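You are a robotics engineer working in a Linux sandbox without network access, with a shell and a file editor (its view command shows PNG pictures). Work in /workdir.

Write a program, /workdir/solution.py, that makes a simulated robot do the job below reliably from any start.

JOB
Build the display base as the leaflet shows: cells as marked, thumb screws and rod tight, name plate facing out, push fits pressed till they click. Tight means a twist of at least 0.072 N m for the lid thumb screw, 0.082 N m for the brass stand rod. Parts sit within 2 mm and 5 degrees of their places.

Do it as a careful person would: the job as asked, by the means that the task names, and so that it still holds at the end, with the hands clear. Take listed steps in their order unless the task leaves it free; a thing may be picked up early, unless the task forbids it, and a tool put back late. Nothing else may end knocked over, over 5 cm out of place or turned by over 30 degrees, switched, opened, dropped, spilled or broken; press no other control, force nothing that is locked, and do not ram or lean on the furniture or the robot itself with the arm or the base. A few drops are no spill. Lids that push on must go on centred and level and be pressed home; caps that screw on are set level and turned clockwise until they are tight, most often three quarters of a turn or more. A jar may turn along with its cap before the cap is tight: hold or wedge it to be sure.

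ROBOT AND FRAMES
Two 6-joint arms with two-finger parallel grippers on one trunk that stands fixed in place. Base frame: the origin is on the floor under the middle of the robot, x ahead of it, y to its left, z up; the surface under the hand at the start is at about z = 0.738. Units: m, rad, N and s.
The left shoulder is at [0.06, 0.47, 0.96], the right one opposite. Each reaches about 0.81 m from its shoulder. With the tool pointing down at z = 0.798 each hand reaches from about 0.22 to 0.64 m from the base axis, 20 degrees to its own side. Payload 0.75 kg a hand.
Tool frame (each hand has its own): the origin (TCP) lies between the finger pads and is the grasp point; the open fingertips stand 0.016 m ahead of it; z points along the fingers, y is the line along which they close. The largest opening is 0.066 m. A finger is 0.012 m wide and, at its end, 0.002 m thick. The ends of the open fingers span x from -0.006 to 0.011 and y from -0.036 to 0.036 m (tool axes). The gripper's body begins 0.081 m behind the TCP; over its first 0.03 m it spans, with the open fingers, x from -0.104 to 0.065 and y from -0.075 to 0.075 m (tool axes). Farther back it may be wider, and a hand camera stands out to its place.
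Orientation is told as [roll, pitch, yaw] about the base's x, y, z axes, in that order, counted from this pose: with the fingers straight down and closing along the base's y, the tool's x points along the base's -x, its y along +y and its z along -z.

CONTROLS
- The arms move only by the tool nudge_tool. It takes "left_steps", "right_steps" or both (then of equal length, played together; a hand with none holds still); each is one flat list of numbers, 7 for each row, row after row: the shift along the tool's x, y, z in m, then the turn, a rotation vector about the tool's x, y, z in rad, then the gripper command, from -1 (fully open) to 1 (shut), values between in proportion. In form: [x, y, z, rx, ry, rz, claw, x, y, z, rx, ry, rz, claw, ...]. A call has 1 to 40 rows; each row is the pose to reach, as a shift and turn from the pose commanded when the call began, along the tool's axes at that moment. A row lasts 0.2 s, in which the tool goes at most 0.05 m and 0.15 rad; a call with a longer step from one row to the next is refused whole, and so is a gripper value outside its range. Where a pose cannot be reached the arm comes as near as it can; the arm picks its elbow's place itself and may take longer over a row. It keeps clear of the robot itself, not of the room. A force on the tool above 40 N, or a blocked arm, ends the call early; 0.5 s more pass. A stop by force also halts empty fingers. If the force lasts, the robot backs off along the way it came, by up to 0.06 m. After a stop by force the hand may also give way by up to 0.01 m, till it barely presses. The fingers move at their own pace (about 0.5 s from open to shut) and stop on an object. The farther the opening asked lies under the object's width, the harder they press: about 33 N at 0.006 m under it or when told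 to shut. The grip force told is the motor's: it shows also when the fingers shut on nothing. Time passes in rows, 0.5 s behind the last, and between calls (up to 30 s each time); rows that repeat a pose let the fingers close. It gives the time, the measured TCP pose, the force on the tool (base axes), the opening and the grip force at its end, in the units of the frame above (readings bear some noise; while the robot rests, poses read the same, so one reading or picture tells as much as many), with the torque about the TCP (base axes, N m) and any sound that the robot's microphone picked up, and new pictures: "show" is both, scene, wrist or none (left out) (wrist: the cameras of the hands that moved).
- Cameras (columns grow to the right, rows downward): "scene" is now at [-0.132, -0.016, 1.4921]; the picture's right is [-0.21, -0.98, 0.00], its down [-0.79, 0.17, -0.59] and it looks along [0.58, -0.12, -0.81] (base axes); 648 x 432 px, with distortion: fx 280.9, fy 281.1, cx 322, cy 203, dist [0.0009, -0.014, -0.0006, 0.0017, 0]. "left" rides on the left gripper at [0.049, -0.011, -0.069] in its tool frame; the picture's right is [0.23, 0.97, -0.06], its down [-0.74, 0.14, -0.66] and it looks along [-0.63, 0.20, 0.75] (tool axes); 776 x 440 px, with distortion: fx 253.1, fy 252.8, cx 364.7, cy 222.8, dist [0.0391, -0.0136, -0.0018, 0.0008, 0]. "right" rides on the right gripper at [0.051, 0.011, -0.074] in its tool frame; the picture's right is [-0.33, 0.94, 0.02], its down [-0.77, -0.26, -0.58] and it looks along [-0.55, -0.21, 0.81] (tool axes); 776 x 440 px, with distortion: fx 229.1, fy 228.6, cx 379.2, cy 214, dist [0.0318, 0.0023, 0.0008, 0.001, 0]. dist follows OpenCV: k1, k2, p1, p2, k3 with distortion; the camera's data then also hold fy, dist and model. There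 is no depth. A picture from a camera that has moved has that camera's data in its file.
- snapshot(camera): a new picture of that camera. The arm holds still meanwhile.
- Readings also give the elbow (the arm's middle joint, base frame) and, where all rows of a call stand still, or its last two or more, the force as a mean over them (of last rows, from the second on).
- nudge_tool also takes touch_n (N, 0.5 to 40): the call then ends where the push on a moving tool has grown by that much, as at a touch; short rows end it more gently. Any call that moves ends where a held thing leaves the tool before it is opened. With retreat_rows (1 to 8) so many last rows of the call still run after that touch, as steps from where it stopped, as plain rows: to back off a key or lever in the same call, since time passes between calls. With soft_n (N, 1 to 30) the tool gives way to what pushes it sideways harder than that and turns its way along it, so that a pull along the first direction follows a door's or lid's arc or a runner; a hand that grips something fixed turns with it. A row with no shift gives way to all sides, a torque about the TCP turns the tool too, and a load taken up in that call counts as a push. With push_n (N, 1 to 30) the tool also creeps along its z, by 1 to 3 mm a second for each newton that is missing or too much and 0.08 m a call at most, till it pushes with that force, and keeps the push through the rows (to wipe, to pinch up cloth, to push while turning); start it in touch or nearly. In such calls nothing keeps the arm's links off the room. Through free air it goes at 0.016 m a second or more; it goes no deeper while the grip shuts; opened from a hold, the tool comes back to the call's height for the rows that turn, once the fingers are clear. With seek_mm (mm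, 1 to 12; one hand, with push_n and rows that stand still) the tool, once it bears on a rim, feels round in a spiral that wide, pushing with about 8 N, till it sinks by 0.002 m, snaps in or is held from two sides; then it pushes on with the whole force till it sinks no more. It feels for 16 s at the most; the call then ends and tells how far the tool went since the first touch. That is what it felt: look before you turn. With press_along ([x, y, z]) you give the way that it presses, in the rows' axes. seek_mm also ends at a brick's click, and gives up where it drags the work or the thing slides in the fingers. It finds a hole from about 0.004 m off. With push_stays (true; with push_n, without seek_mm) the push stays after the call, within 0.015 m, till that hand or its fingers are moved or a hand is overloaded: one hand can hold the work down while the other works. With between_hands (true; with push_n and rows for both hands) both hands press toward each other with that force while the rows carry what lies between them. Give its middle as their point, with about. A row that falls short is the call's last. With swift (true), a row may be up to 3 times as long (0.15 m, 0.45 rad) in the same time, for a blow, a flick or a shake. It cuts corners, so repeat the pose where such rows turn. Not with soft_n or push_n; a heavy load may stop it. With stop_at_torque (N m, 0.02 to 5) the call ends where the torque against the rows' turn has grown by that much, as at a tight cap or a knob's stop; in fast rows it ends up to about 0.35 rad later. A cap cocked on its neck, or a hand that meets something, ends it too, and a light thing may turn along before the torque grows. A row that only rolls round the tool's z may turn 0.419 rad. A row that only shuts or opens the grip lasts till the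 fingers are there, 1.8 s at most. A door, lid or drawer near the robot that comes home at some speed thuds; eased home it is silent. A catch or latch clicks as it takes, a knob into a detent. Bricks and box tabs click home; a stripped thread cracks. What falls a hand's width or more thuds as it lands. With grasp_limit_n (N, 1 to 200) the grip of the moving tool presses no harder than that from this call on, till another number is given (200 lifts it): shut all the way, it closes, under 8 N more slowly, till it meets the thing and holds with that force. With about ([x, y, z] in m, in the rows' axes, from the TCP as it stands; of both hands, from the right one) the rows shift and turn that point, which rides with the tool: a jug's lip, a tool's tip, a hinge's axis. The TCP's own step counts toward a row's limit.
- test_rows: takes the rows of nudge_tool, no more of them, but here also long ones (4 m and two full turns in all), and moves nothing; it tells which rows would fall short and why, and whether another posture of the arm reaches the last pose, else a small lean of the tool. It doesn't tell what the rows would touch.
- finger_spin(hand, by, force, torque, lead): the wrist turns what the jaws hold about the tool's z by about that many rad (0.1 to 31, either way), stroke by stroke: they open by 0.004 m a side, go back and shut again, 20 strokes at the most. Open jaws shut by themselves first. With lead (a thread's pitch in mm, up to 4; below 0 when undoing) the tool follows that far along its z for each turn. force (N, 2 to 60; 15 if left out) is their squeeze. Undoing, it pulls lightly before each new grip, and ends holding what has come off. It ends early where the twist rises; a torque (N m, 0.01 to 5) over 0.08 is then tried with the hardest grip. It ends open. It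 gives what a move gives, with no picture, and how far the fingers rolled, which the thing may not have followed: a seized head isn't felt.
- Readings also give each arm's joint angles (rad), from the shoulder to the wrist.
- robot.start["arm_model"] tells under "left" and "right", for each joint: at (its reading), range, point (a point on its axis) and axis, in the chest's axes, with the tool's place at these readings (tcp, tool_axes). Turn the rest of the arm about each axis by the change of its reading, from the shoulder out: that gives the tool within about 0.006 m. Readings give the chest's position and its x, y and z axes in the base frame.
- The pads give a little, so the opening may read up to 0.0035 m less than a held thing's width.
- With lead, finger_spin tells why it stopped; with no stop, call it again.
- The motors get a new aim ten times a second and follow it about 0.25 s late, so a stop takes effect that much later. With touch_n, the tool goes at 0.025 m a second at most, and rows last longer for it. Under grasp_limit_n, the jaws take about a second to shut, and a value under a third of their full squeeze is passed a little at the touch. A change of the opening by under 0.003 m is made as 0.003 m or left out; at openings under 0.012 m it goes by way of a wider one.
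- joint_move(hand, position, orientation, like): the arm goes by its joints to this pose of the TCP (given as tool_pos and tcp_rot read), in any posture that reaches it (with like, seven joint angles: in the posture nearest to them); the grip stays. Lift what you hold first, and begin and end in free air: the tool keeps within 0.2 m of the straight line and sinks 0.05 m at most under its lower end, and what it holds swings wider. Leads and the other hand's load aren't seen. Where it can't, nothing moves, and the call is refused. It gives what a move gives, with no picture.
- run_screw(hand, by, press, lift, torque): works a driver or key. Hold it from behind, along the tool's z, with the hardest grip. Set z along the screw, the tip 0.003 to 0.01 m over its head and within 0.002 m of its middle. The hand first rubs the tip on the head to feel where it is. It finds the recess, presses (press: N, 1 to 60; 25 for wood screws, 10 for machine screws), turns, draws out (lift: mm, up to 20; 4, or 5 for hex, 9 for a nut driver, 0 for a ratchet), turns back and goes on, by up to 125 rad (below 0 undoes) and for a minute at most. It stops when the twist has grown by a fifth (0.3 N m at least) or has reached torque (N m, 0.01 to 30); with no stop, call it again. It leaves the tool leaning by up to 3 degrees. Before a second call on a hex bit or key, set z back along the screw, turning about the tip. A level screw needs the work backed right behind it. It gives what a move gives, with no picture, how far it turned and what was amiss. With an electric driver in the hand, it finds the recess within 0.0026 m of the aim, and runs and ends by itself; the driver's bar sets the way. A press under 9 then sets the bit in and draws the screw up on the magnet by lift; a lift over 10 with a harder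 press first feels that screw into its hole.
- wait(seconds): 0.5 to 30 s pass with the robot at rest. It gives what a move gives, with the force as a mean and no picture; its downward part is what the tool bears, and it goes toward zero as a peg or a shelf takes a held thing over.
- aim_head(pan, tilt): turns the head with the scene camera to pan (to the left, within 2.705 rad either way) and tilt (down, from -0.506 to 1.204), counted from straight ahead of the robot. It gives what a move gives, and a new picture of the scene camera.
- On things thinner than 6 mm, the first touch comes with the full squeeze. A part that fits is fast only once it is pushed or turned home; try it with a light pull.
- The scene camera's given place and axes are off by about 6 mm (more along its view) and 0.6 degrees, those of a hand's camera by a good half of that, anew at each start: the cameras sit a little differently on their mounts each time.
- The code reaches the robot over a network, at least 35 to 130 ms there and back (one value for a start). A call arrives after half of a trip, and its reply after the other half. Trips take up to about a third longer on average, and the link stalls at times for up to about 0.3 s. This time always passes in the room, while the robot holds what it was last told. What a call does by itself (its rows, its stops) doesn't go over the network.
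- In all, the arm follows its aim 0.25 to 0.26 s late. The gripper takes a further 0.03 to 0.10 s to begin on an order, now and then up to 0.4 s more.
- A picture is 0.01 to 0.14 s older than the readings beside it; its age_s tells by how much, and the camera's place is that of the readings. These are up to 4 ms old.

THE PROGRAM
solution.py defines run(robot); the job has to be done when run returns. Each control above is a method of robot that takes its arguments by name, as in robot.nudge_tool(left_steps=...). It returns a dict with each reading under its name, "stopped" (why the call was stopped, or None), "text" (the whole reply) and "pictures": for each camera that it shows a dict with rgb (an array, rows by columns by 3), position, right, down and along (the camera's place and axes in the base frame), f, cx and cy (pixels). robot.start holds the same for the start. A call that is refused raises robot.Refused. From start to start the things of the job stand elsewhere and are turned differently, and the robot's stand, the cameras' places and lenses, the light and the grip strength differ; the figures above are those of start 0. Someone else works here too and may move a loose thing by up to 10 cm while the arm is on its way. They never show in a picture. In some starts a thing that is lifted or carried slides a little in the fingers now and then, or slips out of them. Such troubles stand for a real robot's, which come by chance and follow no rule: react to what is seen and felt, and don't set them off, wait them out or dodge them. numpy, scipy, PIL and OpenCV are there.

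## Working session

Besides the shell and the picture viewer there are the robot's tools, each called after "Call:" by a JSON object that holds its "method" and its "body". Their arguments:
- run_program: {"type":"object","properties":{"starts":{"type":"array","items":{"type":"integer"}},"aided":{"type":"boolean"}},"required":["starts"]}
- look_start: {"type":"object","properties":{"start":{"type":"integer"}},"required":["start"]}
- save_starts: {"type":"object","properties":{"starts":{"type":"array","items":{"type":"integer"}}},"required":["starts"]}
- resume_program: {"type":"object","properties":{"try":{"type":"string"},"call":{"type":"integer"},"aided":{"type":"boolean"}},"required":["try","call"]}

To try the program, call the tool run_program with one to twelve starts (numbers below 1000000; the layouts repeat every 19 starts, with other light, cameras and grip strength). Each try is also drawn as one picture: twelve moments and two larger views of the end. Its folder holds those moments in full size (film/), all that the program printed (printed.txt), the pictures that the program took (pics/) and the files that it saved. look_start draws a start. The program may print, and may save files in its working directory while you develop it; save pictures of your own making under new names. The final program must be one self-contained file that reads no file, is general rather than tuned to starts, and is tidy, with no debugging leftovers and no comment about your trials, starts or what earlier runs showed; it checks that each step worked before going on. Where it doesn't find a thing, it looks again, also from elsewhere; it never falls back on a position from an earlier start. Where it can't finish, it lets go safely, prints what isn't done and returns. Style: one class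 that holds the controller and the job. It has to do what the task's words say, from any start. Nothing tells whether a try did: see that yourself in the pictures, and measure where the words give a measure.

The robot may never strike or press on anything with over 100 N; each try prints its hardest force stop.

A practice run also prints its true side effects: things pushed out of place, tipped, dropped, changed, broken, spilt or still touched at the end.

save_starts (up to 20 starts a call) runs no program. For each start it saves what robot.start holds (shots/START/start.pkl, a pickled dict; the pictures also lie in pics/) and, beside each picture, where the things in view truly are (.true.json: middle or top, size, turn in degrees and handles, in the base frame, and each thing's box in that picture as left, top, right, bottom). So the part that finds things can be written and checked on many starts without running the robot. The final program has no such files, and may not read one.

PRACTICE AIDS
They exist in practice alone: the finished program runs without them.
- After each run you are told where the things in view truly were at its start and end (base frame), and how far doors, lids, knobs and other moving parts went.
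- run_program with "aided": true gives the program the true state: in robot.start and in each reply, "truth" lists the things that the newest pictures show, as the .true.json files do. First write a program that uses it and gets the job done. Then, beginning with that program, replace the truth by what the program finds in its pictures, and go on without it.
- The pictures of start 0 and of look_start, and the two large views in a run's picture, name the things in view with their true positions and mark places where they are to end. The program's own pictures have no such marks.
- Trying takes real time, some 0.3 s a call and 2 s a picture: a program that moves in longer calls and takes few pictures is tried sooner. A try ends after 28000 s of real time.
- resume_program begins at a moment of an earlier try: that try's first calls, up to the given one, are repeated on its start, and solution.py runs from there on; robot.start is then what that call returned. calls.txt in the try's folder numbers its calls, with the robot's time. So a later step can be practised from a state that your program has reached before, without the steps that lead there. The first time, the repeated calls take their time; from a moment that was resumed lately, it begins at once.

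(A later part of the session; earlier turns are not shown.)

```bash
cd /workdir && cat src/c_models.py src/d_vision.py
```

```text
# ---------------------------------------------------------------- the kit, in mm before its scale
# The kit's frame: origin under the box's middle, x to the right, y away from the robot, z up.

BAYS = (-28, 0, 28)
TABLE_LEVEL = -9
RACK_HOLES = ((150, -106.3), (150, -58.1))
ROD_STAND = (-345.1, 48.8)


def finger_shapes(side):
    """One finger in the tool's axes, with the inner edge of its tip at y = 0."""
    cuts = [(15.2, -0.9, 8.5, 0, 2), (-40.8, -22.3, 21.2, 5.6, 22), (-54, -27, 30, 7, 27), (-86, -21, 25, 10, 27)]
    shapes = []
    for front, back in zip(cuts, cuts[1:]):
        shape = block("finger", (0, 1), (0, 1), (0, 1), sharp=not shapes)
        shape.corners = np.array([(cut[1 + i], side * cut[3 + j], cut[0])
                                  for i in (0, 1) for j in (0, 1) for cut in (back, front)], float)
        shapes.append(shape)
    return shapes


FINGERS = {side: solid(finger_shapes(side), 1) for side in (-1, 1)}
HAND_BODY = solid([block("finger", (-24, 24), (-75, 75), (-100, -73)), block("finger", (38, 70), (-40, 40), (-100, -64)),
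                   block("finger", (-104, 45), (-30, 30), (-140, -92)), block("finger", (-35, 35), (-35, 35), (-230, -100))], 1)
TIP = np.array([3.8, 0, 16.2]) * MM


def fingers_at(T, width):
    return [(model, T @ pose(p=(0, side * width / 2, 0))) for side, model in FINGERS.items()]


def hand_at(T, width):
    """All of a hand that can touch; the pads stand a millimetre beyond the fingers that are seen."""
    return fingers_at(T @ pose(p=MM * UP), width) + [(HAND_BODY, T)]


def slotted(stuff, x, y, length, width, zs):
    """A block with a slot for the name plate."""
    return [block("black", span(x, 63), span(y, 3.8), paint(zs[1])),
            *(block(stuff, span(x, length), (y + k * 1.9, y + k * width / 2), zs) for k in (-1, 1)),
            *(block(stuff, (x + k * 31.5, x + k * length / 2), span(y, 3.8), zs) for k in (-1, 1))]


def box_shapes():
    shapes = [block("pine", (-95, 95), (-60, 60), (0, 8), sharp=False),
              block("brass", (-7, 7), (-7, 7), (8, 29)), drum("black", 0, 0, 3, paint(29)),
              block("holder", (-71, -13), (-42, 42), (8, 12))]
    for k in (-1, 1):
        shapes += [block("pine", (-95, 95), (55 * k, 60 * k), (0, 34)),
                   block("pine", (90 * k, 95 * k), (-55, 55), (0, 34)),
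                   block("pine", (74 * k, 90 * k), (-8, 8), (8, 29)), drum("black", 82 * k, 0, 2.45, paint(29)),
                   block("pine", (80 * k, 90 * k), (45, 55), (8, 29)),
                   block("pine", (80 * k, 90 * k), (-55, -45), (8, 29)),
                   drum("white", 41 - 19 * k, 32 * k, 3, (8, 14)),
                   drum("grey", 41 + 19 * k, 32 * k, 4.5, (8, 14)),
                   drum("grey", 41 + 19 * k, 32 * k, 2, (14, 20), sharp=False)]
    for y in BAYS:
        shapes += [block("unknown", (-16.2, -13.2), span(y, 12), (12, 20.7)),
                   block("unknown", (-70.8, -67.8), span(y, 12), (12, 20.7)),
                   block("holder", (-45, -39), span(y - 8.7, 2.4), (12, 17), sharp=False),
                   block("holder", (-45, -39), span(y + 8.7, 2.4), (12, 17), sharp=False)]
    return shapes


def mat_shapes():
    shapes = [block("mat", (-400, 400), (-170, 130), (TABLE_LEVEL, 0)),
              block("table", (-600, 600), (-220, 400), (-60, TABLE_LEVEL), sharp=False),
              block("beech", (138, 162), (-120.3, -44.1), (0, 14)),
              *slotted("beech", 245, -120, 72, 12, (0, 8.3)),
              block("beech", span(ROD_STAND[0], 30), span(ROD_STAND[1], 30), (0, 26.7))]
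    shapes += [drum("black", x, y, 2.65, paint(14)) for x, y in RACK_HOLES]
    shapes += [block("beech", (-210, -181.3), span(y + k * 7.2, 3.8), (0, 2.4)) for y in (-23.3, -69.2, -115) for k in (-1, 1)]
    shapes += [block("beech", (-320.4, -280.6), span(y, 6), (0, 8)) for y in (-102, -48.3)]
    return shapes


PART_SHAPES = {
    "cell": [drum("blue", 0, 0, 6.93, (-24.5, 9.8)), drum("copper", 0, 0, 6.93, (9.8, 23.6)),
             drum("steel", 0, 0, 2.5, (23.8, 25), sharp=False)],
    "board": [block("green", (-26, 26), (-38, 38), (0, 2)),
              drum("unknown", -19, -32, 2.3, paint(2)), drum("unknown", 19, 32, 2.1, paint(2)),
              block("steel", (-3.9, 13.9), (-24.9, -7.1), (2, 12)), drum("steel", 5, -16, 2.6, (12, 32)),
              block("black", (-15, 9), (12, 24), (2, 3.3)), block("brass", (-10, 4), (17, 19), (3.3, 8.9)),
              block("black", (14, 22), (-2, 8), (2, 3.4)), drum("black", -17, -10, 2.9, (2, 8.6))],
    "flasher": [block("red", (-13, 13), (-7, 7), (0, 9.9)), block("black", (-6, 6), (-3, 3), (9.9, 10.6))],
    "lid": [block("walnut", (-89.6, 89.6), (-54.6, 54.6), (0, 5)),
            drum("brass", 0, 0, 12.9, (5, 17.9)), drum("black", 0, 0, 3.1, paint(17.9)),
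            drum("black", -52, 32, 3.6, (5, 13)), drum("black", 52, 32, 3.6, (5, 13)),
            drum("unknown", -82, 0, 2.5, paint(5)), drum("unknown", 82, 0, 2.5, paint(5)),
            drum("unknown", 46, -16, 4, paint(5)),
            *slotted("walnut", -37, -40, 70, 10, (5, 13))],
    "screw": [drum("brass", 0, 0, 2.3, (0, 12)), drum("brass", 0, 0, 4.6, (12, 16.2)), drum("brass", 0, 0, 7.9, (16.2, 24))],
    "lamp": [drum("chrome", 0, 0, 9, (0, 17), sharp=False), drum("steel", 0, 0, 9, paint(17)),
             drum("white", 0, 0, 6.6, (17, 18), sharp=False), drum("white", 0, 0, 4.5, (18, 20), sharp=False)],
    "cap": [drum("black", 0, 0, 10, (0, 14)), drum("grey", 0, 0, 7.1, (14, 15.2))],
    "plate": [block("brass", (-31, 31), (-1.5, 1.5), (0, 24))],
    "rod": [drum("brass", 0, 0, 2.5, (0, 24.6)), drum("brass", 0, 0, 5.9, (24.6, 124.5)),
            drum("brass", 0, 0, 3.6, (124.5, 133.6))],
    "mount": [drum("grey", 0, 0, 10.3, (0, 16)), drum("grey", 0, 0, 16, (16, 19)), drum("brass", 0, 0, 2.9, (19, 26.5))],
}
COUNTS = {**dict.fromkeys(PART_SHAPES, 1), "cell": 3, "screw": 2, "lamp": 2}
# By which colours a loose part is first noticed, and at which heights they show.
MAIN_COLOURS = {"lid": (["walnut"], (5, 12)), "board": (["green"], (3, 11)), "mount": (["grey"], (12, 19)),
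                "rod": (["brass"], (6, 50, 80)), "cell": (["blue", "copper"], (7, 14)), "flasher": (["red"], (6, 13)),
                "cap": (["black", "grey"], (5, 13)), "lamp": (["white"], (10, 17, 22)), "screw": (["brass"], (8, 15)),
                "plate": (["brass"], (3, 10, 18))}
# In how many turns about its z axis a part looks and fits the same.
ROUND = 24
SYMMETRY = {**dict.fromkeys(PART_SHAPES, ROUND), "board": 1, "flasher": 2, "lid": 1, "plate": 1}
# Where a part is gripped: the point, the closing directions about z (degrees), its width, how far the tips pass it.
GRIPS = {
    "cell": [((0, 0, z), (0,), 14, (4.5, 3)) for z in (-11, 11, 0)],
    "board": [((5, -16, 7), (0, 90, 180, 270), 17.8, (3.5, 2, 0.5))],
    "flasher": [((0, 0, 5), (0,), 14, (3.5, 2, 0.5)), ((0, 0, 5), (90,), 26, (3.5, 2, 0.5))],
    "lid": [((0, 0, 11.5), range(0, 360, 15), 25.8, (5, 3, 1.5))],
    "screw": [((0, 0, 20), (0,), 15.8, (5, 3.5))],
    "lamp": [((0, 0, 10), (0,), 18, (6, 3.5))],
    "cap": [((0, 0, 8), (0,), 20, (5, 3))],
    "plate": [((x, 0, 18), (0, 180), 3, (6.5, 4)) for x in (0, -14, 14)],
    "rod": [((0, 0, 110), (0,), 11.8, (9, 3.5))],
    "mount": [((0, 0, 17.5), (0,), 32, (6, 3.5))],
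}
# The leaflet's steps: the part, what it goes on, its place there and how far above that it first touches.
STEPS = [*(("cell", "box", pose(ry(math.pi / 2), (-42, y, 19)), 9) for y in BAYS),
         ("board", "box", pose(p=(41, 0, 14)), 6),
         ("flasher", "board", pose(p=(-3, 18, 3.3)), 6),
         ("lid", "box", pose(p=(0, 0, 29)), 17),
         *(("screw", "box", pose(p=(x, 0, 22)), 12) for x in (82, -82)),
         *(("lamp", "lid", pose(p=(x, 32, 5)), 8) for x in (-52, 52)),
         ("cap", "board", pose(p=(5, -16, 22)), 10),
         ("plate", "lid", pose(p=(-37, -40, 5)), 8),
         ("rod", "lid", pose(p=(0, 0, -6.7)), 25),
         ("mount", "rod", pose(p=(0, 0, 124.5)), 9)]
# The turns that lay a part on the faces on which it can rest, the usual one first.
UPRIGHT, ON_SIDE, ON_HEAD = np.eye(3), ry(math.pi / 2), ry(math.pi)
FACES = {"cell": [ON_SIDE], "board": [UPRIGHT], "lid": [UPRIGHT], "rod": [UPRIGHT, ON_SIDE],
         "flasher": [UPRIGHT, rx(math.pi / 2), ON_HEAD], "plate": [UPRIGHT, rx(math.pi / 2)],
         "screw": [ON_SIDE, ON_HEAD], "lamp": [UPRIGHT, ON_SIDE], "cap": [UPRIGHT, ON_SIDE, ON_HEAD],
         "mount": [UPRIGHT, ry(70 * DEG), ry(150 * DEG)]}


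def rest_poses(kind, model, face, turns):
    """The poses of a part that rests on one face on the level 0, with its middle over the origin."""
    upright = abs(face[2, 2]) > 0.99
    T = pose(face, -face @ model.middle)
    T = shifted(T, -apply(T, model.frame)[:, 2].min() * UP)
    return [pose(rz(2 * math.pi * k / turns)) @ T for k in range(max(turns // SYMMETRY[kind], 1) if upright else turns)]


# ---------------------------------------------------------------- fitting models to pictures

def make_view(picture):
    """A picture freed of its distortion, with its lens, the camera's pose and the things that cover part of it."""
    K = np.array([[picture["f"], 0, picture["cx"]], [0, picture.get("fy", picture["f"]), picture["cy"]], [0, 0, 1]])
    rgb = np.asarray(picture["rgb"], np.float32)
    rows, columns = rgb.shape[:2]
    u, v = cv2.initUndistortRectifyMap(K, np.array(picture.get("dist", np.zeros(5)), float), None, K,
                                       (columns, rows), cv2.CV_32FC1)
    valid = (u > 2) & (u < columns - 3) & (v > 2) & (v < rows - 3)
    valid[[0, 1, -2, -1]] = valid[:, [0, 1, -2, -1]] = False
    axes = Rotation.from_matrix(np.c_[picture["right"], picture["down"], picture["along"]]).as_matrix()
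    rgb = cv2.GaussianBlur(cv2.remap(rgb, u, v, cv2.INTER_LINEAR, borderMode=cv2.BORDER_REPLICATE), (0, 0), 0.6)
    return Record(rgb=rgb, log=np.log(rgb + 12), valid=valid, f=np.diag(K)[:2], centre=K[:2, 2],
                  pose=pose(axes, picture["position"]), cover=[], shows_box=False)


def project(view, points):
    seen = apply(inv(view.pose), points)
    return seen[..., :2] / np.maximum(seen[..., 2:], 1e-4) * view.f + view.centre


def rays_through(view, pixels):
    flat = (np.asarray(pixels, float) - view.centre) / view.f
    return unit(np.concatenate([flat, np.ones_like(flat[..., :1])], -1)) @ view.pose[:3, :3].T


def at_pixels(image, pixels):
    rows, columns = image.shape[:2]
    index = (np.clip(pixels[..., 1] + 0.5, 0, rows - 1).astype(np.int32) * columns
             + np.clip(pixels[..., 0] + 0.5, 0, columns - 1).astype(np.int32))
    return image.reshape(rows * columns, *image.shape[2:]).take(index, axis=0)


def between_pixels(image, pixels):
    return cv2.remap(image, pixels.astype(np.float32), None, cv2.INTER_LINEAR, borderMode=cv2.BORDER_REPLICATE)


def subset(record, chosen):
    return Record(**{name: value[chosen] for name, value in vars(record).items()})


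def visible_edges(view, things, others=(), spacing=5.0):
    """Points on those edges of the things that the camera should see, with the change of colour across each."""
    eye, pixel = view.pose[:3, 3], 1 / view.f[0]
    parts = []
    for number, (model, T) in enumerate(things):
        points, tangents, shapes = outline(model, apply(inv(T), eye), spacing * pixel)
        parts.append((apply(T, points), tangents @ T[:3, :3].T, shapes, np.full(len(shapes), number)))
    e = Record(**dict(zip(("point", "tangent", "shape", "thing"), map(np.concatenate, zip(*parts)))))
    e.pixel = project(view, e.point)
    e = subset(e, at_pixels(view.valid, e.pixel))
    ray, far = unit(e.point - eye), norm(e.point - eye)
    side = unit(np.cross(e.tangent, ray))
    along = unit(project(view, e.point + 1e-5 * e.tangent) - e.pixel)
    e.normal = along[:, ::-1] * (1, -1)
    gain = ((project(view, e.point + side * (far * pixel)[:, None]) - e.pixel) * e.normal).sum(1)
    offsets = np.array([-1.8, -0.25, 0.25, 1.8])[:, None, None] * side * (pixel / (gain + 1e-9))[:, None]
    hits = cast([*things, *others, *view.cover], eye, unit(ray + offsets).reshape(-1, 3))
    depth, stuff, face, thing, shape = (a.reshape(4, -1) for a in hits)
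    slack = 0.3 * MM + 1.5 * far * pixel
    own = (thing == e.thing) & ((abs(depth - far) < slack) | (shape == e.shape))
    free = depth > far - np.array([8, 1, 1, 8])[:, None] * slack
    differs = (stuff[1] != stuff[2]) | (face[1] != face[2]) | (abs(depth[1] - depth[2]) > 3 * MM + 2 * slack)
    shown = own[1:3].any(0) & free[1:3].any(0) & (free | own).all(0) & differs
    e.alone = (stuff[0] == stuff[1]) & (stuff[2] == stuff[3]) & (face[0] == face[1]) & (face[2] == face[3])
    e.stuff = stuff[1:3].T
    change = TINTS[stuff[2]] - TINTS[stuff[1]]
    mirrors = (VARIETY[stuff, 0] >= 0.5) | ((stuff == STUFF["brass"]) & (face == 5))
    known = ~mirrors[1:3].any(0) & (norm(change) > 0.75)
    e.change = unit(change) * known[:, None]
    masked = (stuff[1] == stuff[2]) & (stuff[0] != stuff[3])
    thin = (stuff[1] != stuff[2]) & (stuff[0] == stuff[3])
    return subset(e, shown & ~masked & ~thin)


def edge_strength(difference, change):
    """How much (0 to 1) steps in log colour look like the edges expected; change is zero where any step will do."""
    signed = np.einsum("...k,...k->...", difference, change)
    square = np.where(change.any(-1), np.maximum(signed, 0) ** 2 * 0.25,
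                      np.einsum("...k,...k->...", difference, difference))
    return square / (square + np.float32(0.012))


def pixel_flow(view, points, pivot):
    """How the pixels of points move with a shift and a turn about pivot: n by 2 by 6."""
    seen = apply(inv(view.pose), points)
    axes = view.pose[:3, :3].T
    shift = (axes[:2] - (seen[:, :2] / seen[:, 2:])[..., None] * axes[2]) * (view.f / seen[:, 2:])[..., None]
    return np.concatenate([shift, np.cross((points - pivot)[:, None], shift)], -1)


def rough_step(seen):
    """Searches the whole range of doubt for the best overlay; the flows are pixels for each standard deviation."""
    random = np.random.default_rng(0)
    chosen = [random.permutation(len(flow))[:200 // len(seen)] for _, _, flow in seen]
    seen = [(view, subset(edges, some), flow[some]) for (view, edges, flow), some in zip(seen, chosen)]
    across = np.concatenate([np.einsum("nk,nkp->np", e.normal, flow) for _, e, flow in seen])
    power, axes = np.linalg.eigh(across.T @ across / len(across))
    pixels = np.sqrt(np.maximum(power, 1e-9))
    guesses = random.normal(size=(1200, len(power))) * 1.2
    guesses[0] = 0
    for width, keep in ((max(3.0, pixels.max() / 2.5), 40), (max(2.5, pixels.max() / 4), 25), (2.0, 12), (1.5, 1)):
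        score = -0.003 * (guesses ** 2).sum(1)
        for view, e, flow in seen:
            spots = (e.pixel + (guesses @ flow.reshape(-1, len(power)).T).reshape(len(guesses), -1, 2)).astype(np.float32)
            arm = (width * e.normal).astype(np.float32)
            steps = (at_pixels(view.log, spots + arm) - at_pixels(view.log, spots - arm)) * np.float32(width ** -0.7)
            score += edge_strength(steps, e.change.astype(np.float32)).sum(1) / len(across)
        best = guesses[np.argsort(-score)[:keep]]
        jitter = (random.normal(size=(500, len(power))) * np.minimum(0.5 * width / pixels, 0.7)) @ axes.T
        guesses = np.r_[best, best[random.integers(keep, size=500)] + jitter * random.uniform(0.2, 1, (500, 1))]
    return best[0]


def edge_candidates(view, edges, reach):
    """The three best edges within reach (pixels) across each edge point: their offsets and strengths."""
    ticks = np.arange(-reach - 2, reach + 3)
    line = edges.pixel[:, None] + ticks[:, None] * edges.normal[:, None]
    along = (edges.normal[:, ::-1] * (1, -1))[:, None]
    profile = sum(between_pixels(view.rgb, line + k * along) for k in (-1.3, 0, 1.3)) / 3 + 12
    slope = norm(profile[:, 2:] - profile[:, :-2])
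    strength = edge_strength(np.log(profile[:, 3:-1] / profile[:, 1:-3]), edges.change[:, None])
    before, here, after = slope[:, :-2], slope[:, 1:-1], slope[:, 2:]
    strength *= (here >= before) & (here > after) & (here > 4)
    offset = ticks[2:-2] + np.clip(0.5 * (after - before) / np.maximum(2 * here - before - after, 1e-6), -0.5, 0.5)
    best = np.argsort(-strength, axis=1)[:, :3]
    return np.take_along_axis(offset, best, 1), np.take_along_axis(strength, best, 1)


def fit(views, things, others, pivot, doubt, spacing=4.0, search=True):
    """Finds the common move of the things that lays their edges on those of the pictures.

    The columns of doubt are the moves (shift, turn about pivot) of one standard deviation each; the search
    over their whole range uses the first five views. Gives the move as a pose, the share of edges met, their
    number and the covariance left.
    """
    size = doubt.shape[1]
    state, weight = np.zeros(size), np.eye(size)
    result = Record(move=np.eye(4), share=0.0, count=0, covariance=doubt @ doubt.T, surprise=0.0)
    for reach, blurs in ((0, ()), (6, (3.0, 2.2, 1.6, 1.2)), (3, (1.2, 0.9, 0.7, 0.7)))[0 if search else 1:]:
        placed = [(model, result.move @ T) for model, T in things]
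        seen = [(view, visible_edges(view, placed, others, spacing)) for view in (views if reach else views[:5])]
        seen = [(view, edges, pixel_flow(view, edges.point, apply(result.move, pivot)) @ doubt)
                for view, edges in seen if len(edges.pixel) >= 6]
        if not seen:
            result.share = 0.0
            return result
        if not reach:
            state = rough_step(seen)
        else:
            rows = [(np.einsum("nk,nkp->np", edges.normal, flow), edges.alone, *edge_candidates(view, edges, reach))
                    for view, edges, flow in seen]
            across, alone, offsets, strengths = map(np.concatenate, zip(*rows))
            offsets += (across @ state)[:, None]
            for blur in blurs:
                misses = offsets - (across @ state)[:, None]
                belief = strengths * np.exp(-0.5 * (misses / blur) ** 2)
                belief *= (np.where(alone, 1, 0.3) / (belief.sum(1) + 0.25) / (1.5 * blur) ** 2)[:, None]
                weight = (across.T * belief.sum(1)) @ across + np.eye(size)
                state = state + np.linalg.solve(weight, across.T @ (belief * misses).sum(1) - state)
            met = ((abs(offsets - (across @ state)[:, None]) < 1.2) * np.minimum(2.5 * strengths, 1)).max(1)
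            result.share, result.count = met.mean(), len(met)
        result.move = stepped(pose(p=pivot), doubt @ state) @ pose(p=-pivot)
    result.covariance, result.surprise = doubt @ np.linalg.inv(weight) @ doubt.T, float(norm(state))
    return result


def spread(shift, angle, axes=np.eye(3)):
    """Doubt of so many mm along and degrees about the given axes."""
    doubt = np.zeros((6, 6))
    doubt[:3, :3], doubt[3:, 3:] = axes[:3, :3] * np.multiply(shift, MM), axes[:3, :3] * np.multiply(angle, DEG)
    return doubt
```

```bash
cd /workdir && cat src/m_motion.py
```

```text
# ---------------------------------------------------------------- the controller

DROOP = np.array([0, 2.6, 2.3, 12, 5, 0]) / 1000
FRICTION = np.array([2.7, 3.4, 7, 2.5, 2.6, 3.6]) / 1000
LOAD_FRICTION = np.array([0, 1.45, 0, 2.7, 3.6, 0]) / 1000
OPENING = 0.066
STIFFNESS = np.array([130.0, 265, 227, 78, 44, 10])
PARK = {"left": (0.24, 0.55, 1.03), "right": (0.24, -0.62, 1.03)}
# What is learnt of an arm: its base (shift, turn), joint zeros, sag, camera mount (shift, turn) and the kit's scale.
ERROR_SIZES = np.r_[[12 * MM] * 3, 0.1 * DEG, 0.1 * DEG, 0.8 * DEG, np.array([1.5, 0.7, 0.7, 3, 2, 3]) * DEG,
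                    0, 0.0005, 0.0015, 0.005, 0.005, 0, [5 * MM] * 3, [0.5 * DEG] * 3, 0.015]


class Setback(Exception):
    """A step did not work out."""


class Builder:
    """The controller and the job. All poses are in the frame of the kit unless they are named as read."""

    def __init__(self, robot):
        self.robot = robot
        self.arms = {hand: Record(hand=hand, claw=-1.0, load=None, errors=np.zeros(len(ERROR_SIZES)),
                                  sizes=ERROR_SIZES.copy(), sightings=[], doubt=np.diag(ERROR_SIZES),
                                  fix=np.eye(4), trim=np.zeros((3, 6)), parked=False, astray=False) for hand in HANDS}
        self.parts, self.furniture, self.heard = [], [], ""
        self.take(robot.start)

    # ------------------------------------------------------------ readings

    def take(self, reply):
        for arm in self.arms.values():
            arm.read = read_pose(reply, arm.hand)
            arm.q = joints_for(arm.hand, arm.read)
            arm.width = reply[arm.hand + "_width"]
            arm.wrench = np.r_[reply[arm.hand + "_wrist_force"], reply[arm.hand + "_moment"]]
        self.heard += " ".join(line for line in reply.get("text", "").splitlines() if line.startswith("heard"))
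        return reply

    def base(self, errors):
        """The robot's base frame, as seen from the kit."""
        return stepped(np.eye(4), errors[:6]) @ inv(self.kit)

    def tool(self, arm, q=None, errors=None):
        """Where the tool truly is when the joints read q."""
        q, errors = arm.q if q is None else q, arm.errors if errors is None else errors
        return arm.fix @ self.base(errors) @ forward(arm.hand, q + errors[6:12] + errors[12:18] * weight_torques(q))

    def joints(self, arm, T):
        """The readings at which the tool truly is at T, or None where it can't get."""
        q = joints_for(arm.hand, inv(arm.fix @ self.base(arm.errors)) @ T)
        if q is None:
            return None
        q = q - arm.errors[6:12]
        q = q - arm.errors[12:18] * weight_torques(q)
        q[5] = wrap(q[5])
        return q if (q > JOINT_LOW).all() and (q < JOINT_HIGH).all() else None

    def mount(self, arm, errors=None):
        """The hand camera's pose in the tool's frame."""
        return stepped(arm.mount, (arm.errors if errors is None else errors)[18:24])

    # ------------------------------------------------------------ moving

    def jump(self, arm, T):
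        """Moves in free air to a pose as read; afterwards the commanded pose is known."""
        orientation = Rotation.from_matrix(T[:3, :3] @ POINTING_DOWN).as_euler("xyz")
        self.take(self.robot.joint_move(hand=arm.hand, position=T[:3, 3].tolist(), orientation=orientation.tolist()))
        arm.aim, arm.astray = joints_for(arm.hand, T), False

    def send(self, arm, aims, **options):
        """Commands joint angles one after the other, in as many rows and calls as it takes."""
        rows = [arm.aim]
        for aim in aims:
            step = step_between(forward(arm.hand, rows[-1]), forward(arm.hand, aim))
            count = int(max(norm(step[:3]) / 0.045, norm(step[3:]) / 0.14)) + 1
            rows += list(np.linspace(rows[-1], aim, count + 1)[1:])
        for first in range(1, len(rows), 40):
            back = inv(forward(arm.hand, arm.aim))
            steps = [np.r_[step_between(np.eye(4), back @ forward(arm.hand, row)), arm.claw] for row in rows[first:first + 40]]
            reply = self.take(self.robot.nudge_tool(**{arm.hand + "_steps": np.ravel(steps).tolist()}, **options))
            arm.aim = rows[first:first + 40][-1]
            if reply["stopped"] or "push_n" in options:
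                arm.aim = self.resting_aim(arm.q) - arm.wrench @ arm_frames(arm.hand, arm.q)[1] / STIFFNESS
                arm.astray = True
                return reply["stopped"]
        return None

    def resting_aim(self, q, way=0):
        """The command that holds the joints at q, on the verge of moving in the given directions."""
        torques = weight_torques(q)
        return q - DROOP * torques + way * (FRICTION + LOAD_FRICTION * abs(torques))

    def follow(self, arm, path, free=True):
        """Leads the joints along a path, the commands running ahead by the friction last felt in free air."""
        start, aims, joints = arm.q, [], np.arange(6)
        arm.trim *= np.exp(-abs(path[-1] - start) / 0.05)
        for before, q in zip([start, *path], path):
            moving = (abs(path[-1] - start) > 0.0003) | (abs(q - before) > 0.0003)
            way = np.sign(q - before).astype(int) * moving
            aims.append(self.resting_aim(q, way) + arm.trim[way, joints])
        stopped = self.send(arm, aims + aims[-1:])
        if stopped:
            raise Setback(f"the {arm.hand} arm was stopped: {stopped}")
        if free:
            arm.trim[way, joints] += 0.7 * abs(way) * np.clip(path[-1] - arm.q, -0.008, 0.008)

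    def eased(self, arm, corners, speed=0.04):
        """Rows along a line of joint angles, starting and ending gently; speed is in m a row."""
        corners = np.array(corners)
        lengths = [max(norm(step[:3]), 0.3 * norm(step[3:]), 1e-6)
                   for step in (arm_frames(arm.hand, (a + b) / 2)[1] @ (b - a) for a, b in zip(corners, corners[1:]))]
        marks = np.r_[0, np.cumsum(lengths)]
        left, rows = 0.0, []
        while left < marks[-1]:
            rows.append([np.interp(marks[-1] - left, marks, joint) for joint in corners.T])
            left += min(speed, 0.0015 + 0.7 * left, 0.004 + 0.5 * (marks[-1] - left))
        return list(np.array(rows[::-1]))

    def line(self, arm, A, B):
        """Joint angles along the straight way from one pose of the tool to another, or None."""
        step = step_between(A, B)
        count = int(max(norm(step[:3]) / 0.01, norm(step[3:]) / 0.1)) + 1
        path = [self.joints(arm, stepped(A, step * k / count)) for k in range(1, count + 1)]
        if any(q is None for q in path) or abs(np.diff(path, axis=0)).max(initial=0) > 1:
            return None
        return path

    def slide(self, arm, T, speed=0.02, **options):
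        """Moves the tool straight to a pose nearby."""
        path = self.line(arm, self.tool(arm), T)
        if path is None or abs(path[0] - arm.q).max() > 1:
            raise Setback(f"the {arm.hand} arm can't reach that far")
        self.follow(arm, self.eased(arm, [arm.q, *path], speed), **options)

    def settle(self, arm, T, point, tolerance, tries):
        """Brings a point of the tool over its place at T; small misses are left to the wrist, which sticks least."""
        lever = pose(p=point)
        for _ in range(tries):
            now = self.tool(arm) @ lever
            miss = step_between(now, T @ lever)
            if norm(miss[:3]) > 2.5 * MM or norm(miss[3:]) > 1.2 * DEG:
                self.slide(arm, T)
            elif norm(miss[:2]) > tolerance:
                slopes = np.array([step_between(now, self.tool(arm, arm.q + 0.001 * joint) @ lever) for joint in np.eye(6)[3:]])
                weights = np.array([1, 1, 0.1, 0.02, 0.02, 0.04])
                change = 0.001 * np.linalg.lstsq((slopes * weights).T, miss * weights, rcond=None)[0]
                self.follow(arm, [arm.q + np.r_[0, 0, 0, change]])
            else:
                return

    # ------------------------------------------------------------ keeping clear

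    def scenery(self, *without):
        """All that stands on the table, as (model, pose) pairs."""
        held = [arm.load for arm in self.arms.values()]
        return [(thing.model, thing.pose) for thing in (self.mat, self.box, *self.parts)
                if not any(thing is other for other in (*without, *held))]

    def clearance(self, arm, T, limit):
        """How near the hand and its load come to anything, with the tool at T."""
        movers = hand_at(T, arm.width)
        if arm.load:
            movers.append((arm.load.model, T @ arm.load.in_hand))
        return gap_between(movers, self.scenery() + self.furniture, limit)

    def raised(self, arm, T, height):
        """Joint angles along a way from T up to a height, drawn in toward the shoulder where the arm is too short."""
        rise = max(height - T[2, 3], 0)
        inward = unit((apply(self.base(arm.errors), SHOULDER[arm.hand]) - T[:3, 3]) * (1, 1, 0))
        for pull in (0, 0.2, 0.5, -0.4):
            path = self.line(arm, T, shifted(T, rise * (UP + pull * inward))) if rise else []
            if path is not None:
                return path
        return None

    def travel(self, arm, T):
        """Takes the tool to a pose in free air, over whatever stands between."""
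        if arm.astray and self.clearance(arm, self.tool(arm), 0.02) > 0.015:
            self.jump(arm, forward(arm.hand, self.resting_aim(arm.q)))
        if norm(self.tool(arm)[:3, 3] - T[:3, 3]) > 0.1:
            arm.fix = np.eye(4)
        goal, here = self.joints(arm, T), self.tool(arm)
        if goal is None:
            raise Setback(f"the {arm.hand} arm can't reach that far")
        enough = min(self.clearance(arm, end, 0.025) for end in (here, T)) - 2 * MM
        routes = []
        for height in (0, 0.09, 0.13, 0.17, 0.22, 0.27, 0.33):
            up, down = self.raised(arm, here, height), self.raised(arm, T, height)
            if up is None or down is None:
                continue
            up, down = [arm.q, *up], [*down[::-1], goal]
            across = np.linspace(up[-1], down[0], int(abs((up[-1] - down[0]) * (3, 3, 3, 1.5, 1.5, 0.7)).max() / 0.1) + 3)
            gap = min(self.clearance(arm, self.tool(arm, q), 0.025) for q in [*up[::2], *across, *down[::2]])
            routes.append((gap, [*up, *across[1:-1], *down]))
            if gap >= enough:
                break
        gap, route = max(routes, key=lambda route: route[0])
        if gap < min(enough, 6 * MM):
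            raise Setback(f"the {arm.hand} arm finds no free way")
        arm.parked = False
        self.follow(arm, self.eased(arm, route))

    def park(self, arm):
        if not arm.parked:
            self.travel(arm, inv(self.kit) @ pose(POINTING_DOWN, PARK[arm.hand]))
            arm.parked = True

    def call_up(self, arm):
        """Gives the table to one arm."""
        for other in self.arms.values():
            if other is not arm:
                self.park(other)
        return arm
```

```bash
cd /workdir && cat src/n_look.py src/o_plan.py src/p_handle.py
```

```text
    # ------------------------------------------------------------ looking

    def look(self, arm):
        """A new picture from a hand's camera, placed where the camera truly is."""
        view = make_view(self.robot.snapshot(camera=arm.hand)["pictures"][arm.hand])
        self.place_view(arm, view, arm.q, arm.width)
        return view

    def place_view(self, arm, view, q, width):
        view.arm, view.q, view.width, view.tool = arm, q, width, self.tool(arm, q)
        view.pose, view.cover = view.tool @ self.mount(arm), fingers_at(view.tool, width)

    def sighting_miss(self, arm, sighting, errors):
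        """How far a camera pose that was measured lies from the one that the errors give."""
        camera, stretch = self.mount(arm, errors), 1.0
        if sighting.q is not None:
            camera = self.tool(arm, sighting.q, errors) @ camera
            stretch = arm.scale * (1 + errors[24]) / sighting.scale
        pivot = pose(p=stretch * sighting.pivot)
        return step_between(pivot, camera @ inv(pose(sighting.camera, stretch * sighting.camera[:3, 3])) @ pivot)

    def sighting_slopes(self, arm, sighting, steps):
        miss = self.sighting_miss(arm, sighting, arm.errors)
        return miss, np.array([100 * (self.sighting_miss(arm, sighting, arm.errors + step / 100) - miss) for step in steps.T]).T

    def calibrate(self, arm, view):
        """Learns from where a picture shows the fingers and the kit how the arm's readings err."""
        known = [(self.box.model, self.box.pose), (self.mat.model, self.mat.pose)]
        ray = unit(view.tool[:3, 3] - view.pose[:3, 3])
        trials = ((None, moved_view(view, inv(view.tool)), fingers_at(np.eye(4), view.width), [], np.zeros(3)),
                  (view.q, view, known, self.scenery(self.box, self.mat), view.pose[:3, 3] - ray * view.pose[2, 3] / ray[2]))
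        trials[0][1].cover = []
        for q, seen, things, others, pivot in trials:
            sighting = Record(q=q, camera=seen.pose, pivot=pivot, scale=self.scale)
            slopes = self.sighting_slopes(arm, sighting, arm.doubt)[1]
            doubt = np.linalg.cholesky(slopes @ slopes.T + spread(1, 0.3) ** 2)
            for rough in (1, 0.3):
                result = fit([moved_view(seen, sighting.camera @ inv(seen.pose))], things, others, pivot,
                             rough * doubt + (1 - rough) * spread(1.5, 0.5))
                sighting.camera = inv(result.move) @ sighting.camera
            good = result.share > 0.55 and result.count > 60
            if good:
                sighting.weights = np.linalg.inv(np.linalg.cholesky(result.covariance + spread(0.2, 0.06) ** 2))
                arm.sightings.append(sighting)
        for _ in range(2):
            weight, pull = np.eye(len(arm.sizes)), arm.errors / (arm.sizes + 1e-12)
            for sighting in arm.sightings:
                miss, slopes = (sighting.weights @ a for a in self.sighting_slopes(arm, sighting, np.diag(arm.sizes)))
                trust = 1 / (1 + miss @ miss / 20) if hasattr(sighting, "used") else 1.0
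                weight, pull, sighting.used = weight + trust * slopes.T @ slopes, pull + trust * slopes.T @ miss, True
            arm.errors = arm.errors - arm.sizes * np.linalg.solve(weight, pull)
        arm.doubt = arm.sizes[:, None] * np.linalg.cholesky(np.linalg.inv(weight))
        if arm.sizes[24]:
            self.set_scale(arm.scale * (1 + arm.errors[24]))
        return good

    def set_scale(self, scale):
        self.scale = scale
        self.mat = Record(kind="mat", model=solid(mat_shapes(), scale), pose=np.eye(4))
        self.box = Record(kind="box", model=solid(box_shapes(), scale), pose=np.eye(4))

    def vantage(self, arm, point, distance, lowest, earlier=()):
        """A pose of the tool from which its camera sees a point well, unlike the earlier postures given."""
        random = np.random.default_rng(len(earlier))
        mount, options = self.mount(arm), []
        sight = unit(mount[:3, :3] @ (0, -0.3, 1) * (1, 0.3, 1))
        for _ in range(500):
            R = turn(np.r_[random.normal(size=2) * 0.35, 0]) @ rz(random.uniform(0, 2 * math.pi)) @ POINTING_DOWN
            far = distance * random.uniform(1, 1.25)
            T = pose(R, point - R @ (mount[:3, 3] + far * sight))
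            q = self.joints(arm, T)
            if q is not None and T[2, 3] > lowest and R[2, 2] < -0.7:
                novelty = min([norm((q - other) * (1, 1, 1, 2, 1, 0.7)) for other in earlier] + [1.3])
                cost = 5 * (R @ sight)[2] + 2 * far / distance - novelty + 0.1 * norm(q - arm.q) + 3 * max(0.7 - q[2], 0)
                options.append((cost, len(options), T))
        for _, _, T in sorted(options):
            if self.clearance(arm, T, 0.03) >= 0.025:
                return T
        return None

    def survey(self):
        """Finds the kit from the head, then looks it over with both hands, which also calibrates them."""
        for arm in self.arms.values():
            arm.mount = inv(arm.read) @ make_view(self.robot.start["pictures"][arm.hand]).pose
            self.jump(arm, pose(POINTING_DOWN, PARK[arm.hand]))
            arm.parked = True
        for pan, tilt in ((-0.1, 0.9), (0.2, 1.0), (-0.4, 0.8)):
            view = make_view(self.take(self.robot.aim_head(pan=pan, tilt=tilt))["pictures"]["scene"])
            self.kit, scale, share = find_kit(view)
            if share > 0.45:
                break
        else:
            raise Setback("the kit is not to be seen")
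        self.set_scale(scale)
        self.furniture = find_leaflet(moved_view(view, inv(self.kit)))
        views = []
        for hand, side in (("right", 1), ("left", -1)):
            arm = self.call_up(self.arms[hand])
            arm.scale = self.scale
            arm.sizes[24] *= not views
            postures, good = [], 0
            for x, y in SURVEY_SPOTS:
                T = self.vantage(arm, np.array([side * x, y, 0]) * MM, 0.26, 0.2 if good else 0.23, postures)
                if T is not None:
                    self.travel(arm, T)
                    postures.append(arm.q)
                    views.append(self.look(arm))
                    good += self.calibrate(arm, views[-1])
            if good < 3:
                raise Setback(f"the {hand} hand's camera does not make out the kit")
            arm.scale, arm.sizes[24], arm.errors[24] = self.scale, 0, 0
        for view in views:
            self.place_view(view.arm, view, view.q, view.width)
        return views

    def search(self, views):
        """Adds the missing parts that the views show to those that are known."""
        for view in views:
            expect(view, self.scenery() + self.furniture)
        for kind in MAIN_COLOURS:
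            wanted = COUNTS[kind] - sum(part.kind == kind for part in self.parts)
            model = solid(PART_SHAPES[kind], self.scale)
            for find in find_parts(views, kind, model, self.scenery() + self.furniture, wanted)[:wanted] if wanted else []:
                if find.score > 0.65:
                    self.parts.append(Record(kind=kind, model=model, pose=find.pose, step=None))
                    for view in views:
                        expect_too(view, model, find.pose)

    def look_round(self, arm, points, distance):
        """Pictures of some points, each from another side."""
        views = []
        for point in points:
            T = self.vantage(self.call_up(arm), point, distance, 0.5 * distance, [view.q for view in views])
            if T is not None:
                arm.claw = -1.0
                self.travel(arm, T)
                views.append(self.observe(arm))
        return views

    def forget(self, part):
        self.parts = [other for other in self.parts if other is not part]

    def observe(self, arm):
        """A new picture, which also tells where the mat and the box have slid and how high the hand truly is."""
        view = self.look(arm)
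        loose = [part for part in self.parts if part.step is None and part is not arm.load]
        self.track(view, [self.mat], loose, 2, 0.4)
        if norm(view.tool[:2, 3] - self.box.pose[:2, 3]) < 0.22:
            view.shows_box = self.track(view, [self.box, *(part for part in self.parts if part.step is not None)], [], 4, 2)
        return view

    def track(self, view, group, riders, shift, angle):
        """Follows things that slide on their base; what else the picture shows to be amiss is put down to the arm."""
        arm, pivot = view.arm, view.tool[:3, 3] * (1, 1, 0) + 0.02 * UP
        held = [(arm.load.model, view.tool @ arm.load.in_hand)] if arm.load else []
        result = self.match([view], group, pivot, spread((shift, shift, 1.5), (0.4, 0.4, angle)), held)
        if result.share < 0.55 or result.count < 60:
            return False
        slid = stepped(pose(p=pivot), step_between(pose(p=pivot), result.move @ pose(p=pivot)) * (1, 1, 0, 0, 0, 1)) @ pose(p=-pivot)
        for thing in (*group, *riders):
            thing.pose = slid @ thing.pose
        arm.fix = slid @ inv(result.move) @ arm.fix
        self.place_view(arm, view, view.q, view.width)
        return True

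    def match(self, views, group, pivot, doubt, others=()):
        """The best fit for things that move as one, sought close to where they were and then more widely."""
        things, others = [(thing.model, thing.pose) for thing in group], [*self.scenery(*group), *others]
        best = None
        for rough in (0.3, 1):
            result = fit(views, things, others, pivot, rough * doubt, 3)
            if not best or result.share > best.share + 0.03:
                best = result
        result = fit(views, [(model, best.move @ T) for model, T in things], others, apply(best.move, pivot), 0.3 * doubt, 3, False)
        result.move = result.move @ best.move
        return result

    def refit(self, views, thing, doubt, others=()):
        """Where pictures show a thing near its known pose, and the share of its edges that they show there."""
        result = self.match(views, [thing], apply(thing.pose, thing.model.middle), doubt, others)
        return result.move @ thing.pose, result.share
    # ------------------------------------------------------------ choosing grasps

    def grasps(self, kind):
        """All ways to take a part: the tool's turn in the part's frame and what GRIPS tells."""
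        return [Record(R=rz(angle * DEG) @ ry(pitch * DEG) @ POINTING_DOWN, point=np.array(point) * self.scale * MM,
                       width=width * self.scale * MM, depths=np.array(depths) * MM, cost=0.1 * rank)
                for rank, (point, angles, width, depths) in enumerate(GRIPS[kind])
                for angle in angles for pitch in np.arange(-135, 136, 7.5)]

    def grasp_pose(self, grasp, P, depth):
        """The pose of the tool that grips a part lying at P."""
        return P @ pose(grasp.R, grasp.point) @ pose(p=depth * UP - TIP)

    def strain(self, q, T):
        """How awkward a posture is."""
        tilt = math.acos(np.clip(-T[2, 2], -1, 1))
        return (tilt ** 2 + 0.3 * tilt + 3 * max(0.75 - q[2], 0) + 3 * max(0.5 - q[4], 0)
                + 2 * max(abs(q[5]) - 2.7, 0) + 0.02 * abs(q[5]))

    def station(self, part, P, margin=4 * MM):
        """How each arm can hold a part at P, as {(hand, grasp): [(cost, part pose)]}, leaving obstacles for later."""
        fold, ways = SYMMETRY[part.kind], {}
        poses = [P @ pose(rz(2 * math.pi * k / fold)) for k in range(fold)]
        for (number, grasp), S in itertools.product(enumerate(self.grasps(part.kind)), poses):
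            _, slant, rise = S[2, :3] @ grasp.R
            if rise < 0.05 and abs(slant) < 0.55:
                T = self.grasp_pose(grasp, S, grasp.depths[0])
                for arm in self.arms.values():
                    q = self.joints(arm, T)
                    if q is not None and q[2] > 0.5 and abs(q[5]) < 2.95:
                        ways.setdefault((arm.hand, number), []).append((self.strain(q, T) + 4 * slant ** 2, S))
        return Record(pose=P, margin=margin, checked={}, obstacles=self.scenery(part) + self.furniture,
                      ways={key: sorted(way, key=lambda option: option[0]) for key, way in ways.items()})

    def clear_way(self, station, key, grasp, depth):
        """The cheapest way of a station for one arm and grasp in which the hand has room: (cost, part pose) or None."""
        if (key, depth) not in station.checked:
            arm, best = self.arms[key[0]], None
            for cost, S in station.ways[key]:
                if best and cost >= best[0]:
                    break
                T = self.grasp_pose(grasp, S, depth)
                opening = grasp.width + 2 * station.margin
                room = self.room(T, opening, station.obstacles)
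                if room < 0.8 * MM:
                    opening = grasp.width + 3.5 * MM
                    room, cost = self.room(T, opening, station.obstacles), cost + 0.6
                cost += 0.2 * max(2 - room / MM, 0)
                if room > 0.3 * MM and (not best or cost < best[0]) and self.line(arm, T, shifted(T, 0.05 * UP)):
                    best = (cost, S, opening)
            station.checked[key, depth] = best
        return station.checked[key, depth]

    def room(self, T, width, obstacles):
        """The gap left round the hand at T and on its way up from there; its body needs more than its fingers."""
        gap = 3 * MM
        for rise in (0, 0.012, 0.035):
            *fingers, body = hand_at(shifted(T, rise * UP), width)
            gap = min(gap_between([body], obstacles, gap + 4 * MM) - 4 * MM, gap_between(fingers, obstacles, gap))
            if gap < 0:
                break
        return gap

    def link(self, part, start, end):
        """The best single grasp that takes a part from one station to another, or None."""
        grasps, best = self.grasps(part.kind), None
        keys = sorted((start.ways[key][0][0] + end.ways[key][0][0] + grasps[key[1]].cost, key)
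                      for key in start.ways if key in end.ways)
        for least, key in keys:
            grasp = grasps[key[1]]
            for rank, depth in enumerate(grasp.depths):
                if best and least + 0.15 * rank + 0.05 >= best.cost:
                    break
                own = hand_at(self.grasp_pose(grasp, np.eye(4), depth), grasp.width + 8 * MM)
                if gap_between(own, [(part.model, np.eye(4))], MM) < 0.6 * MM:
                    continue
                pick = self.clear_way(start, key, grasp, depth)
                place = pick and self.clear_way(end, key, grasp, depth)
                if place and (not best or pick[0] + place[0] + grasp.cost + 0.15 * rank < best.cost):
                    best = Record(cost=pick[0] + place[0] + grasp.cost + 0.15 * rank, arm=self.arms[key[0]], grasp=grasp,
                                  depth=depth, start=pick[1], end=place[1], opening=pick[2], release=place[2], final=True)
        return best

    def free_spots(self, part):
        """Places on the mat with room to put a part down, those within easy reach of both arms first."""
        shoulders = np.array([apply(inv(self.kit), SHOULDER[hand])[:2] for hand in HANDS])
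        size = norm(part.model.high - part.model.low) / 2
        x, y = np.meshgrid(np.arange(-0.36, 0.37, 0.015), np.arange(-0.135, 0.1, 0.015))
        spots = np.c_[x.ravel(), y.ravel(), np.full(x.size, MM)]
        room = np.minimum(0.4 * self.scale - abs(spots[:, 0]), 0.15 * self.scale - abs(spots[:, 1] + 0.02)) + 0.01
        spots = apply(self.mat.pose, spots)
        for model, T in self.scenery(part):
            points = apply(T, model.frame)
            points = points[points[:, 2] > MM, :2][::2]
            room = np.minimum(room, norm(spots[:, None, :2] - points).min(1, initial=1))
        cost = norm(spots[:, None, :2] - shoulders).max(1) + 4 * np.maximum(size + 0.03 - room, 0)
        chosen = []
        for spot in spots[np.argsort(cost)][room[np.argsort(cost)] > size + 0.005]:
            if len(chosen) < 5 and all(norm(spot - other) > 0.06 for other in chosen):
                chosen.append(spot * (1, 1, 0))
        return chosen

    def route(self, part, goal):
        """The next carry toward a goal: straight there, or else to a spot from which one more carry will do."""
        start, end = self.station(part, part.pose), self.station(part, goal, 2.5 * MM)
        best = self.link(part, start, end)
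        for spot in self.free_spots(part):
            if best and best.cost < (1.9 if best.final else 5):
                break
            for rest in rest_poses(part.kind, part.model, FACES[part.kind][part.kind == "rod"], 8):
                between = self.station(part, shifted(rest, spot))
                first = self.link(part, start, between)
                second = first and self.link(part, between, end)
                if second and (not best or 0.6 * first.cost + second.cost + 0.7 < best.cost):
                    best = first
                    best.cost, best.final = 0.6 * first.cost + second.cost + 0.7, False
            if best:
                break
        if not best:
            raise Setback(f"no grasp takes the {part.kind} to its place")
        return best

    # ------------------------------------------------------------ picking up and putting down

    def grip(self, arm, width):
        arm.claw = float(np.clip(1 - 2 * width / OPENING, -1, 1))
        self.send(arm, [arm.aim] * 2)

    def pick(self, part, plan):
        arm, grasp = self.call_up(plan.arm), plan.grasp
        part.pose = plan.start
        arm.claw = float(max(1 - 2 * (grasp.width + 0.025) / OPENING, -1))
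        self.travel(arm, shifted(self.grasp_pose(grasp, part.pose, plan.depth), 0.045 * UP))
        views = [self.observe(arm)]
        part.pose, share = self.refit(views, part, spread((3, 3, 1), (3, 3, 8)))
        if share < 0.5:
            raise Setback(f"the {part.kind} is not where it was")
        arm.claw = float(1 - 2 * plan.opening / OPENING)
        T = self.grasp_pose(grasp, part.pose, plan.depth)
        self.settle(arm, shifted(T, 0.015 * UP), TIP, MM, 3)
        self.settle(arm, T, TIP, 0.7 * MM, 3)
        views.append(self.look(arm))
        part.pose, share = self.refit(views[::-1], part, spread((2, 2, 1), (3, 3, 5)))
        self.grip(arm, 0)
        held = inv(self.tool(arm)) @ part.pose
        point = apply(held, grasp.point) * (1, 0, 1)
        part.in_hand = pose(turn_onto(held[:3, :3] @ grasp.R[:, 1], np.array([0, 1.0, 0])) @ held[:3, :3], point) @ pose(p=-grasp.point)
        arm.load = part
        self.slide(arm, shifted(self.tool(arm), 0.045 * UP), free=False)
        self.check_hold(arm, self.look(arm))

    def check_hold(self, arm, view):
        part = arm.load
        part.pose = view.tool @ part.in_hand
        part.pose, share = self.refit([view], part, spread((3, 0.6, 2), (3, 6, 3), view.tool))
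        part.in_hand = inv(view.tool) @ part.pose

    def press(self, arm, q, forces):
        """Leans down on what the hand touches, with one force after the other (N), holding the joints near q."""
        down = -arm_frames(arm.hand, q)[1][2] / STIFFNESS
        return self.send(arm, [self.resting_aim(q) + down * force for force in forces])

    def goal(self, step):
        kind, support, place, _ = step
        support = next(thing for thing in (self.box, *self.parts) if thing.kind == support)
        return support, support.pose @ pose(place, place[:3, 3] * self.scale * MM)
```

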